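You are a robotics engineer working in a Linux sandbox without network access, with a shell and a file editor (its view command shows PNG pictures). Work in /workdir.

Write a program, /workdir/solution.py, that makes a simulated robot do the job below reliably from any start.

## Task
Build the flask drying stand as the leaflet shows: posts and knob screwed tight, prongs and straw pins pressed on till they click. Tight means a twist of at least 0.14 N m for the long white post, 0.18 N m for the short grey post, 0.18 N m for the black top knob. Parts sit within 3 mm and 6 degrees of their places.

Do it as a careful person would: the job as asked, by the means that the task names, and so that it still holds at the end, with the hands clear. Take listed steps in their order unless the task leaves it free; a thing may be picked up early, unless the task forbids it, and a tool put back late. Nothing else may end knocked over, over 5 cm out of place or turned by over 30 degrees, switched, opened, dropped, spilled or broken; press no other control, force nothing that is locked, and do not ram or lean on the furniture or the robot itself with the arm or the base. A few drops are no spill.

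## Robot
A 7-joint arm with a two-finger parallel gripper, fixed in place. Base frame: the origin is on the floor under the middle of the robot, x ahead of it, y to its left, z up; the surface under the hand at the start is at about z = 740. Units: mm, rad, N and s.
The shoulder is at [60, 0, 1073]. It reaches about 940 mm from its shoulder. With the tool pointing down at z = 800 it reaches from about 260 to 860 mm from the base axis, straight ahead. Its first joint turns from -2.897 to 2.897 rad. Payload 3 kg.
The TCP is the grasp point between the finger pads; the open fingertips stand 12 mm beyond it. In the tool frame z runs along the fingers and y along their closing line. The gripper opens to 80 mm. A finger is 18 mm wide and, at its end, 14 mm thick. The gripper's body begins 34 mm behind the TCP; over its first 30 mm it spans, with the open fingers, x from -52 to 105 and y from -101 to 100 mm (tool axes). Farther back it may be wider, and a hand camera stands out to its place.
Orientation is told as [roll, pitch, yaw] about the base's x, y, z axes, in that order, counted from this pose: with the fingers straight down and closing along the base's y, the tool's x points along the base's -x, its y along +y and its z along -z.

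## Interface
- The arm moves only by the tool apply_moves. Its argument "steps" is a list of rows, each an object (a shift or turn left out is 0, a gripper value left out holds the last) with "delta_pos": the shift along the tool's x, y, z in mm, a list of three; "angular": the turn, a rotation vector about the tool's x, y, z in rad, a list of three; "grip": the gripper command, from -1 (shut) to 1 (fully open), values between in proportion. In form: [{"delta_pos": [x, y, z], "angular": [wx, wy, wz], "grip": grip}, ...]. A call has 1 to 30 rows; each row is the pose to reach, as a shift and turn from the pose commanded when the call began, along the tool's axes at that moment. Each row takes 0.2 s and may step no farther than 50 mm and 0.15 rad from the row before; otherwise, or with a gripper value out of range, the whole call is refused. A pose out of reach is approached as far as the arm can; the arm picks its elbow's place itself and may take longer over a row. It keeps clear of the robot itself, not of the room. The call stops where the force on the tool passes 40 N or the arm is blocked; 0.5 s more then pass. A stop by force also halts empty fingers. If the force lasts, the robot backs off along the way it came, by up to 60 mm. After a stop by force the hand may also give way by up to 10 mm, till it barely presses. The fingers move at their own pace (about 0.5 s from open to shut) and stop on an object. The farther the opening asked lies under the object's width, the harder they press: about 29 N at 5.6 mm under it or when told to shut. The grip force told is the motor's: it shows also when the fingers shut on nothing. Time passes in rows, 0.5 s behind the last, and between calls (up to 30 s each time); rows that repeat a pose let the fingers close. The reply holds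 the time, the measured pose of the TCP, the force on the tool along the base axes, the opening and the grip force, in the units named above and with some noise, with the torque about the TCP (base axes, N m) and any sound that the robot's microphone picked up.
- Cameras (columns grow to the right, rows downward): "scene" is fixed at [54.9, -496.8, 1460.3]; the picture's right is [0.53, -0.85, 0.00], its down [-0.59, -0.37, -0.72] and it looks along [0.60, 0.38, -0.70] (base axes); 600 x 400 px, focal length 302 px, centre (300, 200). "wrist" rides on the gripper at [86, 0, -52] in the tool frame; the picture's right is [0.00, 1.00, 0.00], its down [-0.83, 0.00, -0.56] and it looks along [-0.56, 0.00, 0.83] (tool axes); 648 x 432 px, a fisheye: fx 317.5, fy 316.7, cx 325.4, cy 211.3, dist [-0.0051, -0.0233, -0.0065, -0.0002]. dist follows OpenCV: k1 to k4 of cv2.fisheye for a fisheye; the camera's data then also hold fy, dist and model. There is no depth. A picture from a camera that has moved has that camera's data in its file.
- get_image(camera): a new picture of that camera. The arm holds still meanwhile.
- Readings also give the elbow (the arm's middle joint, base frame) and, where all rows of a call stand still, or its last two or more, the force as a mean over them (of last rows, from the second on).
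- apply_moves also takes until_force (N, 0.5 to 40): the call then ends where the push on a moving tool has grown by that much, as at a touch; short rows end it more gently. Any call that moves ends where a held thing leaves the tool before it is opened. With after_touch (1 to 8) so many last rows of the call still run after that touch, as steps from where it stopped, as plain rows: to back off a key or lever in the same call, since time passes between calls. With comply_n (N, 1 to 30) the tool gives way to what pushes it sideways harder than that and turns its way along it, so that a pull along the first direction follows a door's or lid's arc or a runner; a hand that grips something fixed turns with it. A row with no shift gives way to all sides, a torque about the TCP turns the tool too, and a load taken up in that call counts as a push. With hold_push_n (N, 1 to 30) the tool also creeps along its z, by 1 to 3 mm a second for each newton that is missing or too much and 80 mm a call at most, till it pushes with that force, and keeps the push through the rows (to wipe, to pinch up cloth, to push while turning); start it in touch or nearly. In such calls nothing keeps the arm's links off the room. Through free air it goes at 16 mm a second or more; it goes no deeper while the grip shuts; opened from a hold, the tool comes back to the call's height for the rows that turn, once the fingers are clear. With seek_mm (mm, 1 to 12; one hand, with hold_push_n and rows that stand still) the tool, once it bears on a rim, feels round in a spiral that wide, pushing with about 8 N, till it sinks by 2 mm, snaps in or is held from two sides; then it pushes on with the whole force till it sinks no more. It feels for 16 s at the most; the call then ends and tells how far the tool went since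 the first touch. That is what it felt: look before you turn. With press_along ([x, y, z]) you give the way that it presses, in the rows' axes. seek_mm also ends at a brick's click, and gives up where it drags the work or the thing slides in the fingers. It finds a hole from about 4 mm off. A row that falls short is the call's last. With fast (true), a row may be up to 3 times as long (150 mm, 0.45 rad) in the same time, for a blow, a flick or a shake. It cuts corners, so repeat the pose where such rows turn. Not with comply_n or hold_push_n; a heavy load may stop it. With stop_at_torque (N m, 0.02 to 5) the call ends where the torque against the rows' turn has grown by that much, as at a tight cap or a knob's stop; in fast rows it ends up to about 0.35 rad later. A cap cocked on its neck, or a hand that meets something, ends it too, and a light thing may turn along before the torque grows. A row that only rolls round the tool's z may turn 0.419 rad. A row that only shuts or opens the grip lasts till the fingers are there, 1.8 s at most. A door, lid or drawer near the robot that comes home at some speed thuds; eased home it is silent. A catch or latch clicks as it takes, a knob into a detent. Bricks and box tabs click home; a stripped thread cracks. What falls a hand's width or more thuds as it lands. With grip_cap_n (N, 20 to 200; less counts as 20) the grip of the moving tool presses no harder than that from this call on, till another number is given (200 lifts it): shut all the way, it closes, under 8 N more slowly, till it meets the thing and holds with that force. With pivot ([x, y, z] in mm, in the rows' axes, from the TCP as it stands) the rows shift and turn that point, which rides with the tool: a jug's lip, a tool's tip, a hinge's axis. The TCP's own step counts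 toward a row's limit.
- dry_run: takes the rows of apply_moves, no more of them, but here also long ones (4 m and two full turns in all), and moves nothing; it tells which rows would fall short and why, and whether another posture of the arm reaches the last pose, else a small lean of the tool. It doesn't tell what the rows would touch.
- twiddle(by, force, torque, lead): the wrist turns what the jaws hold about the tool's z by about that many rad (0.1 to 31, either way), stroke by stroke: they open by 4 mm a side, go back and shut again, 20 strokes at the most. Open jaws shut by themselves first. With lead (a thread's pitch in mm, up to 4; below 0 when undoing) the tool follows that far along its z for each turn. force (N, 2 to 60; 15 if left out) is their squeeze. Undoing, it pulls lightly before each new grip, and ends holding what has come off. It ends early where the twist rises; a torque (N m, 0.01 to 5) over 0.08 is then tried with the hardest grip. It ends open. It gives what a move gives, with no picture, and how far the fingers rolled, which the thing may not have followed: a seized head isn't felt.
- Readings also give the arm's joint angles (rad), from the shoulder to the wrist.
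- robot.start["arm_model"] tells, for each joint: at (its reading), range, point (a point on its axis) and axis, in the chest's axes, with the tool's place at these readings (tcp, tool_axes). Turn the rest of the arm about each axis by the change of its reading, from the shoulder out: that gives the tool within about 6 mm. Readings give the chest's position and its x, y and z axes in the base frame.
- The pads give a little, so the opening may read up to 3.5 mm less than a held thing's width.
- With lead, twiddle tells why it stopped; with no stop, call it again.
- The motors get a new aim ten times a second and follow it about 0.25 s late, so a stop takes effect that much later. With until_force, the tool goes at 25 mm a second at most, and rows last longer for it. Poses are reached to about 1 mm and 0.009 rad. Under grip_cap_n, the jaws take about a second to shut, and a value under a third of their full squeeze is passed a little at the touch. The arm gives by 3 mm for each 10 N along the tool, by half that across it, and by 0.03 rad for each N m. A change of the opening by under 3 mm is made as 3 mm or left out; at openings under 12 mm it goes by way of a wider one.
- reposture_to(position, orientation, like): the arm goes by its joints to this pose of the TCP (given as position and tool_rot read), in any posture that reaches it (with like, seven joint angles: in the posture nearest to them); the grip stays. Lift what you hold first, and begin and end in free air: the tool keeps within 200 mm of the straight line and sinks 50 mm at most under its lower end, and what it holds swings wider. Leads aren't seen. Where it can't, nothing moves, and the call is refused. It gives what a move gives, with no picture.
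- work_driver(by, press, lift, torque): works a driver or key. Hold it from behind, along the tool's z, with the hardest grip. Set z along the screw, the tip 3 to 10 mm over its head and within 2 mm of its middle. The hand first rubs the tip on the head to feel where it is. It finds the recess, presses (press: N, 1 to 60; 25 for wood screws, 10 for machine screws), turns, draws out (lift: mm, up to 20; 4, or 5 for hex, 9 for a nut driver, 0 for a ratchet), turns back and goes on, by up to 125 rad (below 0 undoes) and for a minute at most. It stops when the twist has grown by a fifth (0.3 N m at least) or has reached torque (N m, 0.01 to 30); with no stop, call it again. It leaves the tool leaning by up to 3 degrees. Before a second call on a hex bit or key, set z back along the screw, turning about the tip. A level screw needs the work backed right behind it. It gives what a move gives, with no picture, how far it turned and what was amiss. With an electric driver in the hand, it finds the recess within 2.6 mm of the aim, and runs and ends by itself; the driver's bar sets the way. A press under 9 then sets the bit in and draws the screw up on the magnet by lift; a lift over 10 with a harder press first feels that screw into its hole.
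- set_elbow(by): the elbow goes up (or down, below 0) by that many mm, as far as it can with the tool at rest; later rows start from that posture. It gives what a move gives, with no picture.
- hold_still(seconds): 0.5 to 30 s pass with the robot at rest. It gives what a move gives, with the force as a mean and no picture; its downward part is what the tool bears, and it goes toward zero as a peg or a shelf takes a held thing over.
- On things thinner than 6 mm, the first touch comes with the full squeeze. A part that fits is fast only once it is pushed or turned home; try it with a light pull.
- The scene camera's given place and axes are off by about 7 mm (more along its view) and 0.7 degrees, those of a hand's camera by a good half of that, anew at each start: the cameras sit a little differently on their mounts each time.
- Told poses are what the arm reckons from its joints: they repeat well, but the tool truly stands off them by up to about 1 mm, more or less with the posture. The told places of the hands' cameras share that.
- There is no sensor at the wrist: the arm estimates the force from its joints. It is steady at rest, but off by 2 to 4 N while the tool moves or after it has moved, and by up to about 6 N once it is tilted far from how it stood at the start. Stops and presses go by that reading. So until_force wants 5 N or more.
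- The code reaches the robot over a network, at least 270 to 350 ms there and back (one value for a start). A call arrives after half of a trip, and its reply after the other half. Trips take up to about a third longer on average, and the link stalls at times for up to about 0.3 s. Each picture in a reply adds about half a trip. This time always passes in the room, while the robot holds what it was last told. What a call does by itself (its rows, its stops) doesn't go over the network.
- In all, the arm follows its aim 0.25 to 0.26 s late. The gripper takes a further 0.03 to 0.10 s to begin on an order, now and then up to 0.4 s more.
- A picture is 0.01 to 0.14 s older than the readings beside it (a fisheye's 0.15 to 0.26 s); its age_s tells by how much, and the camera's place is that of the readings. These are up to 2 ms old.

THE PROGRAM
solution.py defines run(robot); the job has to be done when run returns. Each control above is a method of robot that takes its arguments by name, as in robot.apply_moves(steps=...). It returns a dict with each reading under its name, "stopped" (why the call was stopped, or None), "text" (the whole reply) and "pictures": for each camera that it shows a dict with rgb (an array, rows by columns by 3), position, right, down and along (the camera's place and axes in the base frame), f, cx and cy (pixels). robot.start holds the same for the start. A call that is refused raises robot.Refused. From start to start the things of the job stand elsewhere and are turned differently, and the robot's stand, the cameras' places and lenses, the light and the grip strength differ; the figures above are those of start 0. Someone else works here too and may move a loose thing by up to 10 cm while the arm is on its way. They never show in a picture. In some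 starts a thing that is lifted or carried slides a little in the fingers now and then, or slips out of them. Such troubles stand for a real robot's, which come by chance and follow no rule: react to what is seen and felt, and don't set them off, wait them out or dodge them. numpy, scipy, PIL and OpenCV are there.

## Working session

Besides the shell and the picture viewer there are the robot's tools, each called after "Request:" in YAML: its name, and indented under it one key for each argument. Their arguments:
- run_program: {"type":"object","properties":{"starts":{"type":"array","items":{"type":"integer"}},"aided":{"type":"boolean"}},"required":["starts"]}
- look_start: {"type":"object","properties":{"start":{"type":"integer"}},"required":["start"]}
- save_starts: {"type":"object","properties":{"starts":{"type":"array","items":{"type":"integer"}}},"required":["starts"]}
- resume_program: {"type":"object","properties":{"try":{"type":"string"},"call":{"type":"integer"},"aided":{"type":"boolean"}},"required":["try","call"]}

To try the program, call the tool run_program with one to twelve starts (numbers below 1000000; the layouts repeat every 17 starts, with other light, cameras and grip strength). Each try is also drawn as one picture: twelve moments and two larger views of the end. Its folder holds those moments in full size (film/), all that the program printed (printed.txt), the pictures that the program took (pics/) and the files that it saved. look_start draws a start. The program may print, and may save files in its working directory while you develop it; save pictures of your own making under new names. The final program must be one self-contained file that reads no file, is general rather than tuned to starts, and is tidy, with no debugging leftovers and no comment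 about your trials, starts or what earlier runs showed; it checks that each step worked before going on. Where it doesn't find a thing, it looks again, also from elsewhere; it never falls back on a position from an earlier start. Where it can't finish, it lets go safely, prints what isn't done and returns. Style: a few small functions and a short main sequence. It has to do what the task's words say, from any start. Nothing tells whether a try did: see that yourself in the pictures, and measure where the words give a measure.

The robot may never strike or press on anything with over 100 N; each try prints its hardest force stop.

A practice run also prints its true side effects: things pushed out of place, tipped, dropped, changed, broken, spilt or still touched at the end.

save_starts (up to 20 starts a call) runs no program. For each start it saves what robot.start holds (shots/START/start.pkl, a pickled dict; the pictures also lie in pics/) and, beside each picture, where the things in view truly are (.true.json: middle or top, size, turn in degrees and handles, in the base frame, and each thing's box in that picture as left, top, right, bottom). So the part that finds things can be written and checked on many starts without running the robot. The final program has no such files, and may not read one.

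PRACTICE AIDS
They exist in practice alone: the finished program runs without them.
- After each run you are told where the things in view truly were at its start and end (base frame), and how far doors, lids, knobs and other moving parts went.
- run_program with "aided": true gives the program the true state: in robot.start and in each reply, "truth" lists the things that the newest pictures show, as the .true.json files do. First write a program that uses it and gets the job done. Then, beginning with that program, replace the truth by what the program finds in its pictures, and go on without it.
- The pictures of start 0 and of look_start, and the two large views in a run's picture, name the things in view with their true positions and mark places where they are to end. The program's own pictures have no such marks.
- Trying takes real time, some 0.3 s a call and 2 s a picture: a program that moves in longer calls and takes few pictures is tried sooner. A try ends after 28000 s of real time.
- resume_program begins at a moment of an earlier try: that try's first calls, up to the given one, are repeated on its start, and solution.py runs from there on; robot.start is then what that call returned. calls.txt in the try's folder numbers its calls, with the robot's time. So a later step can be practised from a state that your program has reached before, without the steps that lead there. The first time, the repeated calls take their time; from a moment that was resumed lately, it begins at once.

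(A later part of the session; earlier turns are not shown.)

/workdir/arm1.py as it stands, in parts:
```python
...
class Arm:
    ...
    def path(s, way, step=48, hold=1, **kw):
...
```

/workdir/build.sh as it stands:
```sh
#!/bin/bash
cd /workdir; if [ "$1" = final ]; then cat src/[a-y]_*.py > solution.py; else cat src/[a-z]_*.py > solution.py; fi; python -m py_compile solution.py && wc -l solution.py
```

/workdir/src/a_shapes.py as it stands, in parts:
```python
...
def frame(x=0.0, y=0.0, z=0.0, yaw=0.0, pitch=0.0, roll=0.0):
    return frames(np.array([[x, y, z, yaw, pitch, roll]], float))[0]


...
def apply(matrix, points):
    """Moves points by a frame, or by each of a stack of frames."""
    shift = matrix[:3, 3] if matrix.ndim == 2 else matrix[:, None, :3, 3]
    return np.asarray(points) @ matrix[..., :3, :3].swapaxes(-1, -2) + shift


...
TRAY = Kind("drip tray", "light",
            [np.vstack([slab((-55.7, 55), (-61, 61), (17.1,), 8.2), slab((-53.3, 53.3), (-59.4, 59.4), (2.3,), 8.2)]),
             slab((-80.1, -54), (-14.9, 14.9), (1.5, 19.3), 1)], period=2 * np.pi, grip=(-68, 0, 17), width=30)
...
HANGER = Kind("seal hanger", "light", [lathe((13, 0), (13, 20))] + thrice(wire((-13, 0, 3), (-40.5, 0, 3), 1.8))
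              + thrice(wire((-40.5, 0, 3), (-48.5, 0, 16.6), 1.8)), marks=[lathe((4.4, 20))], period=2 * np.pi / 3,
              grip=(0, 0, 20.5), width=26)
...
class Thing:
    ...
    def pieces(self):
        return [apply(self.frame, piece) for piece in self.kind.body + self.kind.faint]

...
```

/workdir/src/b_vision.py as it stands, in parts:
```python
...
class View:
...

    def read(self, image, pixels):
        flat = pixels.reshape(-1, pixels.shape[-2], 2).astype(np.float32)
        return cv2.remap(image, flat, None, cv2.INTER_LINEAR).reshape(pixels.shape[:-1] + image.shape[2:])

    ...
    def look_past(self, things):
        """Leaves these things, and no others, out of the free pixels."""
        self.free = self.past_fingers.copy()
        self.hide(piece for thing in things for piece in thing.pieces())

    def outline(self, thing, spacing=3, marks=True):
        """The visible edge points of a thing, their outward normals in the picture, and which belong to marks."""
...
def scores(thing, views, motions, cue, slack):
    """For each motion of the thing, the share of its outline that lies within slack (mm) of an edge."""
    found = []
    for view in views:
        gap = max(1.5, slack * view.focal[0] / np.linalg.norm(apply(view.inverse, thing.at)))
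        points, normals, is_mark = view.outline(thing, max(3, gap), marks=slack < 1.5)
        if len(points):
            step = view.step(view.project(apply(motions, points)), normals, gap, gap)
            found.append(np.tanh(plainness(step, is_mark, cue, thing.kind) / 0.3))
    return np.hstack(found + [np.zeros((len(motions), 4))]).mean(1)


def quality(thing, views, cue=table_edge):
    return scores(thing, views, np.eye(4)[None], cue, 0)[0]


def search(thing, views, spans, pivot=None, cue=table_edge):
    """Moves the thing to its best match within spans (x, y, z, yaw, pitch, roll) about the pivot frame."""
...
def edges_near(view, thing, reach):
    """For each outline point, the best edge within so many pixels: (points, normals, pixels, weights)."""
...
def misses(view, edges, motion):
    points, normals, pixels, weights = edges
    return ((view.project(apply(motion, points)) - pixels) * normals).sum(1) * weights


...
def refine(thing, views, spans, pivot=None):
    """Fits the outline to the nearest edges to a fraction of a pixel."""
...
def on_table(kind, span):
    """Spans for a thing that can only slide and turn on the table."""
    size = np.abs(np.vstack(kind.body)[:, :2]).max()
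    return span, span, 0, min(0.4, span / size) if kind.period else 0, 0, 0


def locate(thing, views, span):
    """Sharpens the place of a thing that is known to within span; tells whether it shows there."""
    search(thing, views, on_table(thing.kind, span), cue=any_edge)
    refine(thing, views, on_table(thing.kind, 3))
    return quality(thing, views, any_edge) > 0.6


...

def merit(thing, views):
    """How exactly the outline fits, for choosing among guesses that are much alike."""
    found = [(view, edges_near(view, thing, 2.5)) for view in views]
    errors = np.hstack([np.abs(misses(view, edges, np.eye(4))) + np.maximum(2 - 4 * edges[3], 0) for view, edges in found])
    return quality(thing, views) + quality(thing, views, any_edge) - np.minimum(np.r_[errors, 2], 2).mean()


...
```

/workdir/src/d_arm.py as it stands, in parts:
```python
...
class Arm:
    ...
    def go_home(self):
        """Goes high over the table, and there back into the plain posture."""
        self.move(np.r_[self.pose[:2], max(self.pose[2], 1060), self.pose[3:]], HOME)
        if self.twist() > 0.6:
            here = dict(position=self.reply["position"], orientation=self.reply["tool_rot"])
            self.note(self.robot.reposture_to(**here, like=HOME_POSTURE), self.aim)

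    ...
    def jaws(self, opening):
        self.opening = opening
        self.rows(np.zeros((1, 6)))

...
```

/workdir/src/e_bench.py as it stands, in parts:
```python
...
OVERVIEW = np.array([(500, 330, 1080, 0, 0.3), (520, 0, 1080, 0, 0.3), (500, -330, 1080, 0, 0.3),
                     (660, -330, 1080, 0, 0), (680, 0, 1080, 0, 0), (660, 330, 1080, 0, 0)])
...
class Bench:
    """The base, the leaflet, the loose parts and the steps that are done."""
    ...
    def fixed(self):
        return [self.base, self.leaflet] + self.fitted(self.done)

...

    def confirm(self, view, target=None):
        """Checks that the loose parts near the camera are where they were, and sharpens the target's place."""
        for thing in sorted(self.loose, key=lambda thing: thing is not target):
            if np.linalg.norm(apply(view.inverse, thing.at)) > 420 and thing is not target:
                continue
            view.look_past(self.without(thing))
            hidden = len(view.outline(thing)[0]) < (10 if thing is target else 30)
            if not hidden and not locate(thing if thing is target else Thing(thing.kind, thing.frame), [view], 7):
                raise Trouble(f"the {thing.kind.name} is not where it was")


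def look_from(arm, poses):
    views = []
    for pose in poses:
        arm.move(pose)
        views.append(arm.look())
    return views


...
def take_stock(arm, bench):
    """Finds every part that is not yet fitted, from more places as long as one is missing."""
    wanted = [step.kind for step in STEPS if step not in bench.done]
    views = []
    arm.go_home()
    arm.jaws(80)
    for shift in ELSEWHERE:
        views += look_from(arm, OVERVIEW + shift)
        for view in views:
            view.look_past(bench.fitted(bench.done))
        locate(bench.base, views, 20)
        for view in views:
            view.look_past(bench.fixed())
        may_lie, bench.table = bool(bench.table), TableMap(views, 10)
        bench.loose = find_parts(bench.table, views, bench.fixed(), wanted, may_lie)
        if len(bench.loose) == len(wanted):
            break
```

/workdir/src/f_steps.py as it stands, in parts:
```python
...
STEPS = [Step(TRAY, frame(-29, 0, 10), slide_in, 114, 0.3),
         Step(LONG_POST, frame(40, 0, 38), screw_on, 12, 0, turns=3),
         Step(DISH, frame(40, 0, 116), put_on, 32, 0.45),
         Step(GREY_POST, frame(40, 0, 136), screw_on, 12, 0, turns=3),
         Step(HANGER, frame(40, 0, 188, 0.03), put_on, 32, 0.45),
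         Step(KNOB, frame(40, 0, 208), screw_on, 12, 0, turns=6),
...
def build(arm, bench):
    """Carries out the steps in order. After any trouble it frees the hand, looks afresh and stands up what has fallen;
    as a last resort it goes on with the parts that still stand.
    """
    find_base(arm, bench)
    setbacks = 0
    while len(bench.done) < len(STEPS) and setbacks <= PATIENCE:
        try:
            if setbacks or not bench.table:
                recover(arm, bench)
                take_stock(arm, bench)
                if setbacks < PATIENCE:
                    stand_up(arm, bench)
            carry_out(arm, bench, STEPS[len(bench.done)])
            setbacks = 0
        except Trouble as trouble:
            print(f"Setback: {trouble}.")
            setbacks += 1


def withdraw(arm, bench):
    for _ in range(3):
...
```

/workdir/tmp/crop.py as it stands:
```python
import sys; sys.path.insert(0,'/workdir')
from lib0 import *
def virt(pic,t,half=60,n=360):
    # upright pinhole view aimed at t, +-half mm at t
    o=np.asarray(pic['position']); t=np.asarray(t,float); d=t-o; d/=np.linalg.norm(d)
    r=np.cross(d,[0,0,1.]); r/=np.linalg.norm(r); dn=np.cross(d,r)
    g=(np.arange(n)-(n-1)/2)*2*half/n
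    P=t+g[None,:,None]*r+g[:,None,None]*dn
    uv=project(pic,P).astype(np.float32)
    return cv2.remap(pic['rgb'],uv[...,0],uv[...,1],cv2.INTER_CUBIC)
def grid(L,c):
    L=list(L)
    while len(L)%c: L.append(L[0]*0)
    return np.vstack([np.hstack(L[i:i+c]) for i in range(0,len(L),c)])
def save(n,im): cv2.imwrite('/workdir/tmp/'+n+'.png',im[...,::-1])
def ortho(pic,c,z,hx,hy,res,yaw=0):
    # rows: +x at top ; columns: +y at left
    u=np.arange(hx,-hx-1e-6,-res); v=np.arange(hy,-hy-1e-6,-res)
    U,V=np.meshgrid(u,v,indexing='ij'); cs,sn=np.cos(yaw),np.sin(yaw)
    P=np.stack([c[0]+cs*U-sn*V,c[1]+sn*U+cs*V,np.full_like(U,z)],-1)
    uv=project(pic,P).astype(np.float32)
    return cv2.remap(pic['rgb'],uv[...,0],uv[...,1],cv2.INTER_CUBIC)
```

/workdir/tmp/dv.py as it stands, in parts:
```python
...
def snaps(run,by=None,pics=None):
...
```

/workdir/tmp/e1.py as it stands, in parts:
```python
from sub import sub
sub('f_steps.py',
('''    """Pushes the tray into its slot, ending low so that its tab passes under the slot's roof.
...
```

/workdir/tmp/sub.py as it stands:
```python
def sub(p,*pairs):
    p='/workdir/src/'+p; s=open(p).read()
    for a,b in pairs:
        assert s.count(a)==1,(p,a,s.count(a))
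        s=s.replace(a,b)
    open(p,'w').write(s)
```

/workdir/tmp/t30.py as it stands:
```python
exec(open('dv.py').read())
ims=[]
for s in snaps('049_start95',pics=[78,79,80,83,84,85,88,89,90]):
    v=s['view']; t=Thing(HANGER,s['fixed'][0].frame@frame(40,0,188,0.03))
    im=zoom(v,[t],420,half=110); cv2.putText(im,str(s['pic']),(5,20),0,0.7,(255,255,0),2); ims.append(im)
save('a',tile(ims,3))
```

```bash
cd /workdir/tmp; cat > t32.py <<'EOF'
exec(open('dv.py').read())
out=[]
runs=[r for r in sorted(os.listdir('../runs')) if r[:3] in sys.argv[1].split(',')]
for run in runs:
    for s in snaps(run,by=['g']):
        v=s['view']; base=s['fixed'][0]; n=s['done']; fitted=s['fixed'][2:]
        v.look_past(s['loose']+fitted); ok=locate(base,[v],7)
        fitted=[Thing(st.kind,base.frame@st.seat) for st in STEPS[:n]]
        for k,t in enumerate(fitted):
            if k!=n-1 and not (n==6 and k==4): continue
            v.look_past(s['loose']+[o for o in fitted if o is not t and np.linalg.norm(apply(v.inverse,o.at))<np.linalg.norm(apply(v.inverse,t.at))]+([base] if t.kind is TRAY else []))
            at=t.at.copy(); npts=len(v.outline(t)[0]); q0=quality(t,[v],any_edge)
            refine(t,[v],on_table(t.kind,2)); q1=quality(t,[v],any_edge)
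            out.append((run,s['pic'],n,k,t.kind.name,ok,npts,q0,q1,np.linalg.norm(t.at-at)))
pickle.dump(out,open(f'chk{sys.argv[1]}.pkl','wb'))
for key in sorted({(o[4],o[2]-1==o[3]) for o in out}):
    A=[o for o in out if (o[4],o[2]-1==o[3])==key]; q=np.array([o[8] for o in A])
    print(key,len(A),'base ok',sum(o[5] for o in A),'npts',min(o[6] for o in A),'q1',np.percentile(q,[0,5,50]),'shift',np.percentile([o[9] for o in A],[50,95,100]),[(o[0],o[1],round(o[8],2)) for o in sorted(A,key=lambda o:o[8])[:3]])
EOF
time python t32.py 043,049
```

```text
('brush cup', True) 24 base ok 24 npts 168 q1 [0.78 0.87 0.89] shift [0.5  1.03 1.22] [('043_start78', 66, np.float64(0.78)), ('049_start97', 57, np.float64(0.87)), ('043_start83', 51, np.float64(0.87))]
('drip tray', True) 24 base ok 24 npts 0 q1 [0. 0. 0.] shift [0. 0. 0.] [('043_start78', 33, np.float64(0.0)), ('043_start79', 33, np.float64(0.0)), ('043_start80', 27, np.float64(0.0))]
('flask prong', True) 96 base ok 96 npts 31 q1 [0.68 0.76 0.87] shift [0.35 0.64 1.92] [('043_start83', 66, np.float64(0.68)), ('049_start93', 69, np.float64(0.71)), ('049_start97', 72, np.float64(0.75))]
('lid dish', True) 24 base ok 24 npts 204 q1 [0.83 0.83 0.84] shift [0.46 0.98 1.05] [('049_start99', 45, np.float64(0.83)), ('049_start92', 37, np.float64(0.83)), ('049_start91', 40, np.float64(0.83))]
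('long white post', True) 24 base ok 24 npts 78 q1 [0.53 0.6  0.67] shift [0.37 0.7  0.99] [('049_start98', 32, np.float64(0.53)), ('043_start84', 38, np.float64(0.59)), ('043_start81', 32, np.float64(0.61))]
('prong tip', True) 96 base ok 96 npts 47 q1 [0.92 0.93 0.93] shift [0.57 1.07 1.67] [('043_start85', 151, np.float64(0.92)), ('043_start83', 96, np.float64(0.92)), ('043_start83', 101, np.float64(0.92))]
('seal hanger', False) 24 base ok 24 npts 112 q1 [0.36 0.41 0.78] shift [0.72 1.48 1.65] [('043_start85', 63, np.float64(0.36)), ('049_start95', 85, np.float64(0.41)), ('043_start79', 66, np.float64(0.42))]
('seal hanger', True) 24 base ok 24 npts 199 q1 [0.61 0.61 0.66] shift [0.27 0.6  0.65] [('043_start80', 47, np.float64(0.61)), ('049_start92', 47, np.float64(0.61)), ('049_start101', 53, np.float64(0.63))]
('short grey post', True) 24 base ok 24 npts 69 q1 [0.88 0.89 0.93] shift [0.67 1.49 1.64] [('043_start78', 51, np.float64(0.88)), ('049_start91', 45, np.float64(0.89)), ('049_start98', 45, np.float64(0.91))]
('straw pin', True) 48 base ok 48 npts 23 q1 [0.86 0.88 0.9 ] shift [0.52 0.81 0.99] [('049_start91', 82, np.float64(0.86)), ('049_start95', 95, np.float64(0.86)), ('043_start78', 71, np.float64(0.88))]
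('top knob', True) 24 base ok 24 npts 61 q1 [0.51 0.92 0.95] shift [0.98 1.47 1.73] [('049_start95', 85, np.float64(0.51)), ('043_start78', 61, np.float64(0.92)), ('049_start98', 55, np.float64(0.93))]
real	1m4.637s
user	1m2.599s
sys	0m3.152s
```

```bash
cd /workdir/tmp; cat > t33.py <<'EOF'
exec(open('dv.py').read())
import itertools
out=[]
runs=[r for r in sorted(os.listdir('../runs')) if r[:3] in sys.argv[1].split(',') and os.path.exists(f'../runs/{r}/snaps.pkl')]
for run in runs:
    S=[s for s in snaps(run,by=['look_from']) if s['done']>=2]
    for n,G in itertools.groupby(S,key=lambda s:s['done']):
        G=list(G)[:6]; views=[s['view'] for s in G]; base=G[-1]['fixed'][0]
        for v in views: v.look_past(G[-1]['fixed'][2:])
        locate(base,views,20)
        fitted=[Thing(st.kind,base.frame@st.seat) for st in STEPS[:n]]
        for k,st in enumerate(STEPS):
            if k==0 or k>n+1: continue
            t=fitted[k] if k<n else Thing(st.kind,base.frame@st.seat)
            top=lambda o:apply(o.frame,o.kind.body[0].mean(0))
            for v in views:
                d=lambda o:np.linalg.norm(apply(v.inverse,top(o)))
                v.look_past([o for o in fitted if o is not t and d(o)<d(t)])
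            t=Thing(t.kind,t.frame.copy())
            npts=sum(len(v.outline(t)[0]) for v in views)
            if t.kind.period: search(t,views,(2.1,2.1,0,0.3,0,0),cue=any_edge)
            refine(t,views,on_table(t.kind,1.5))
            out.append((run,n,k,t.kind.name,k<n,npts,quality(t,views,any_edge),merit(t,views)))
for key in sorted({(o[3],o[4]) for o in out}):
    A=[o for o in out if (o[3],o[4])==key]; q=np.array([o[6] for o in A])
    print(key,len(A),'npts',min(o[5] for o in A),'q',np.percentile(q,[0,5,50,95,100]),[(o[0],o[1],round(float(o[6]),2)) for o in sorted(A,key=lambda o:o[6]*(1 if key[1] else -1))[:3]])
EOF
time python t33.py 042,043,049
```

```text
('brush cup', False) 6 npts 254 q [0.49 0.49 0.53 0.54 0.54] [('049_start96', 6, 0.54), ('049_start90', 6, 0.54), ('043_start85', 6, 0.53)]
('brush cup', True) 16 npts 221 q [0.93 0.93 0.95 0.96 0.96] [('049_start94', 15, 0.93), ('043_start81', 12, 0.93), ('049_start95', 11, 0.94)]
('flask prong', False) 11 npts 72 q [0.18 0.19 0.24 0.28 0.29] [('049_start96', 8, 0.29), ('043_start81', 12, 0.27), ('049_start99', 8, 0.26)]
('flask prong', True) 46 npts 59 q [0.6  0.65 0.77 0.82 0.84] [('049_start95', 11, 0.6), ('042_start74', 16, 0.64), ('049_start91', 11, 0.65)]
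('lid dish', False) 2 npts 206 q [0.22 0.23 0.24 0.25 0.25] [('049_start95', 2, 0.25), ('043_start85', 2, 0.22)]
('lid dish', True) 22 npts 151 q [0.97 0.97 0.98 0.98 0.98] [('049_start91', 11, 0.97), ('049_start91', 6, 0.97), ('049_start91', 15, 0.97)]
('long white post', True) 24 npts 50 q [0.55 0.59 0.71 0.77 0.84] [('042_start66', 13, 0.55), ('042_start69', 15, 0.59), ('043_start81', 12, 0.62)]
('prong tip', False) 16 npts 51 q [0.29 0.32 0.4  0.46 0.52] [('043_start81', 12, 0.52), ('049_start91', 15, 0.44), ('049_start94', 15, 0.44)]
('prong tip', True) 19 npts 48 q [0.92 0.92 0.94 0.95 0.97] [('042_start74', 16, 0.92), ('049_start100', 16, 0.92), ('049_start94', 15, 0.92)]
('seal hanger', True) 22 npts 102 q [0.59 0.66 0.73 0.81 0.82] [('049_start95', 11, 0.59), ('042_start66', 13, 0.66), ('049_start91', 6, 0.67)]
('short grey post', False) 2 npts 87 q [0.29 0.3  0.39 0.48 0.49] [('049_start95', 2, 0.49), ('043_start85', 2, 0.29)]
('short grey post', True) 22 npts 68 q [0.87 0.93 0.94 0.95 0.95] [('049_start95', 11, 0.87), ('043_start81', 12, 0.93), ('049_start91', 15, 0.93)]
('straw pin', False) 8 npts 73 q [0.18 0.19 0.23 0.28 0.29] [('049_start96', 8, 0.29), ('049_start96', 6, 0.28), ('049_start91', 6, 0.25)]
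('straw pin', True) 30 npts 60 q [0.94 0.94 0.95 0.96 0.96] [('049_start95', 11, 0.94), ('049_start91', 15, 0.94), ('042_start74', 16, 0.94)]
('top knob', True) 22 npts 42 q [0.91 0.94 0.95 0.96 0.96] [('049_start95', 11, 0.91), ('049_start99', 11, 0.94), ('049_start99', 8, 0.95)]
real	1m0.127s
user	0m56.871s
sys	0m1.011s
```

```bash
cd /workdir/tmp; python - <<'EOF'
s=open('t33.py').read()
s=s.replace("quality(t,views,any_edge),merit(t,views)))","merit(t,views)-quality(t,views)))")
open('t34.py','w').write(s)
EOF
time python t34.py 032,042,043,049
```

```text
('brush cup', False) 7 npts 254 q [-0.71 -0.7  -0.56 -0.49 -0.48] [('049_start96', 6, -0.48), ('049_start91', 6, -0.53), ('043_start85', 6, -0.55)]
('brush cup', True) 19 npts 221 q [0.17 0.19 0.28 0.34 0.34] [('043_start81', 12, 0.17), ('032_start64', 10, 0.19), ('042_start69', 15, 0.21)]
('flask prong', False) 17 npts 71 q [-1.52 -1.45 -1.29 -1.16 -1.08] [('049_start96', 8, -1.08), ('043_start81', 12, -1.17), ('032_start65', 9, -1.19)]
('flask prong', True) 49 npts 59 q [-0.31 -0.18  0.16  0.38  0.41] [('042_start74', 16, -0.31), ('042_start74', 16, -0.24), ('049_start95', 11, -0.19)]
('lid dish', False) 4 npts 206 q [-1.31 -1.3  -1.21 -1.16 -1.15] [('032_start61', 2, -1.15), ('049_start95', 2, -1.19), ('032_start56', 2, -1.23)]
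('lid dish', True) 27 npts 151 q [0.37 0.51 0.59 0.68 0.69] [('032_start59', 3, 0.37), ('043_start81', 12, 0.51), ('042_start69', 15, 0.52)]
('long white post', True) 31 npts 50 q [-0.25 -0.06  0.16  0.39  0.45] [('042_start66', 13, -0.25), ('032_start59', 3, -0.07), ('042_start69', 15, -0.05)]
('prong tip', False) 16 npts 51 q [-1.25 -1.22 -0.97 -0.8  -0.74] [('049_start94', 15, -0.74), ('049_start91', 15, -0.83), ('043_start81', 12, -0.88)]
('prong tip', True) 19 npts 48 q [0.58 0.58 0.67 0.76 0.77] [('049_start91', 15, 0.58), ('049_start94', 15, 0.58), ('049_start100', 16, 0.59)]
('seal hanger', False) 1 npts 259 q [-0.95 -0.95 -0.95 -0.95 -0.95] [('032_start59', 3, -0.95)]
('seal hanger', True) 26 npts 102 q [-0.51 -0.18  0.08  0.3   0.35] [('049_start95', 11, -0.51), ('049_start99', 11, -0.2), ('042_start66', 13, -0.13)]
('short grey post', False) 5 npts 87 q [-1.21 -1.17 -0.77 -0.71 -0.7 ] [('032_start59', 3, -0.7), ('032_start61', 2, -0.75), ('049_start95', 2, -0.77)]
('short grey post', True) 26 npts 68 q [0.17 0.4  0.49 0.63 0.65] [('049_start95', 11, 0.17), ('049_start96', 6, 0.39), ('043_start79', 6, 0.42)]
('straw pin', False) 9 npts 73 q [-1.46 -1.44 -1.34 -1.03 -1.01] [('049_start96', 8, -1.01), ('049_start96', 6, -1.05), ('049_start91', 6, -1.16)]
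('straw pin', True) 36 npts 60 q [0.54 0.56 0.65 0.72 0.74] [('043_start81', 12, 0.54), ('042_start69', 15, 0.55), ('043_start82', 15, 0.57)]
('top knob', True) 26 npts 42 q [0.46 0.46 0.58 0.7  0.71] [('042_start66', 13, 0.46), ('049_start99', 11, 0.46), ('049_start99', 8, 0.47)]
real	1m15.626s
user	1m13.478s
sys	0m1.362s
```

```bash
cd /workdir/tmp && cat > e2.py <<'EOF'
from sub import sub
sub('b_vision.py',
('''def merit(thing, views):
    """How exactly the outline fits, for choosing among guesses that are much alike."""
    found = [(view, edges_near(view, thing, 2.5)) for view in views]
    errors = np.hstack([np.abs(misses(view, edges, np.eye(4))) + np.maximum(2 - 4 * edges[3], 0) for view, edges in found])
    return quality(thing, views) + quality(thing, views, any_edge) - np.minimum(np.r_[errors, 2], 2).mean()
''','''def match(thing, views):
    """How exactly the outline lies on edges, whatever is behind it."""
    found = [(view, edges_near(view, thing, 2.5)) for view in views]
    errors = np.hstack([np.abs(misses(view, edges, np.eye(4))) + np.maximum(2 - 4 * edges[3], 0) for view, edges in found])
    return quality(thing, views, any_edge) - np.minimum(np.r_[errors, 2], 2).mean()


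def merit(thing, views):
    """The same against the table, for choosing among guesses that are much alike."""
    return match(thing, views) + quality(thing, views)
'''),
('''    def read(self, image, pixels):
''','''    def distance(self, thing):
        return np.linalg.norm(apply(self.inverse, thing.pieces()[0].mean(0)))

    def read(self, image, pixels):
'''))
sub('e_bench.py',
('''    def confirm(self, view, target=None):
''','''    def follow_base(self, views):
        for view in views:
            view.look_past(self.fitted(self.done))
        locate(self.base, views, 20)

    def confirm(self, view, target=None):
'''),
('''        for view in views:
            view.look_past(bench.fitted(bench.done))
        locate(bench.base, views, 20)
        for view in views:
            view.look_past(bench.fixed())
''','''        bench.follow_base(views)
        for view in views:
            view.look_past(bench.fixed())
'''),
('''        if len(bench.loose) == len(wanted):
            break
''','''        if len(bench.loose) == len(wanted):
            break


def on_its_seat(part, parts, views):
    """Whether a fitted part shows in its place among the others; the tray is hidden in the base."""
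    for view in views:
        view.look_past([other for other in parts if view.distance(other) < view.distance(part)])
    if part.kind is HANGER:
        search(part, views, (2.5, 2.5, 0, 0.3, 0, 0), cue=any_edge)
    refine(part, views, on_table(part.kind, 1.5))
    return part.kind is TRAY or match(part, views) > -0.4


def inspect(arm, bench):
    """Looks the stand over from above, and counts only those steps as done whose parts are still on their seats."""
    arm.go_home()
    arm.jaws(80)
    views = look_from(arm, OVERVIEW)
    bench.follow_base(views)
    parts = bench.fitted(bench.done)
    bench.done = [step for step, part in zip(bench.done, parts) if on_its_seat(part, parts, views)]
'''))
sub('f_steps.py',
('''            print(f"Setback: {trouble}.")
            setbacks += 1
''','''            print(f"Setback: {trouble}.")
            setbacks += 1
    if not setbacks:
        inspect(arm, bench)
'''))
EOF
python e2.py; cat > t35.py <<'EOF'
exec(open('dv.py').read())
import itertools
runs=[r for r in sorted(os.listdir('../runs')) if r[:3] in sys.argv[1].split(',') and os.path.exists(f'../runs/{r}/snaps.pkl')]
for run in runs:
    S=[s for s in snaps(run,by=['look_from']) if s['done']>=9]
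    for n,G in itertools.groupby(S,key=lambda s:s['done']):
        G=list(G)[:6]; views=[s['view'] for s in G]; b=Bench(); b.base=G[-1]['fixed'][0]; b.done=STEPS[:n]
        b.follow_base(views); parts=b.fitted(b.done); M=[]
        for p in parts:
            ok=on_its_seat(p,parts,views); M.append(f"{match(p,views):.2f}"+'!!!'*(not ok))
        print(run,n,*M)
EOF
python t35.py 042,043,049
```

```text
042_start66 13 -0.44 -0.25 0.53 0.48 -0.15 0.46 0.27 0.58 0.62 -0.05 -0.05 0.05 0.16
042_start69 15 -0.42 -0.05 0.52 0.55 0.04 0.66 0.21 0.68 0.55 0.35 0.39 0.21 0.34 0.67 0.65
042_start74 16 -0.20 0.06 0.53 0.47 0.06 0.55 0.28 0.65 0.64 -0.31 0.04 -0.24 0.24 0.68 0.61 0.74
043_start81 12 -0.33 0.03 0.51 0.49 0.15 0.49 0.17 0.61 0.54 0.14 0.25 0.18
043_start82 10 -0.43 0.26 0.67 0.51 0.15 0.70 0.24 0.62 0.73 0.14
043_start82 15 -0.36 0.30 0.68 0.56 0.15 0.70 0.33 0.57 0.71 0.11 0.22 0.26 0.21 0.74 0.77
043_start85 16 -0.27 0.07 0.66 0.47 0.21 0.59 0.26 0.60 0.74 -0.06 0.07 0.20 0.15 0.71 0.71 0.75
049_start100 16 -0.40 0.11 0.52 0.63 0.04 0.61 0.34 0.70 0.61 0.36 0.40 0.30 0.43 0.59 0.70 0.64
049_start91 11 -0.30 0.15 0.60 0.50 -0.02 0.57 0.32 0.67 0.63 -0.09 0.18
049_start91 15 -0.23 0.21 0.59 0.48 -0.03 0.55 0.27 0.68 0.69 -0.11 0.20 -0.02 0.25 0.70 0.58
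049_start94 15 -0.47 0.05 0.58 0.51 0.01 0.51 0.21 0.67 0.59 -0.15 0.10 -0.06 0.17 0.58 0.67
049_start95 11 -0.34 0.02 0.69 0.17 -0.53!!! 0.60 0.30 0.61 0.66 -0.00 -0.19
049_start99 11 -0.49 0.14 0.59 0.46 -0.21 0.46 0.33 0.63 0.72 0.12 -0.02
049_start99 15 -0.42 0.30 0.62 0.47 -0.00 0.52 0.29 0.58 0.69 0.19 0.11 0.22 0.12 0.65 0.61
```

```bash
cd /workdir; ./build.sh final; python -m pyflakes solution.py 2>&1 | head; grep -n "open(\|pickle\|LOG\|DEV\|truth" solution.py; grep -n "print(" solution.py; md5sum solution.py
```

```text
1345 solution.py
python3.13: No module named pyflakes
1322:            print(f"Setback: {trouble}.")
1334:            print(f"Setback: {trouble}.")
1342:        print(f"Stopped: {trouble}.")
1345:    print(f"Not done: {', '.join(left)}." if left else "The stand is built.")
f269f861855dea1b7310b482e0e67d17  solution.py
```

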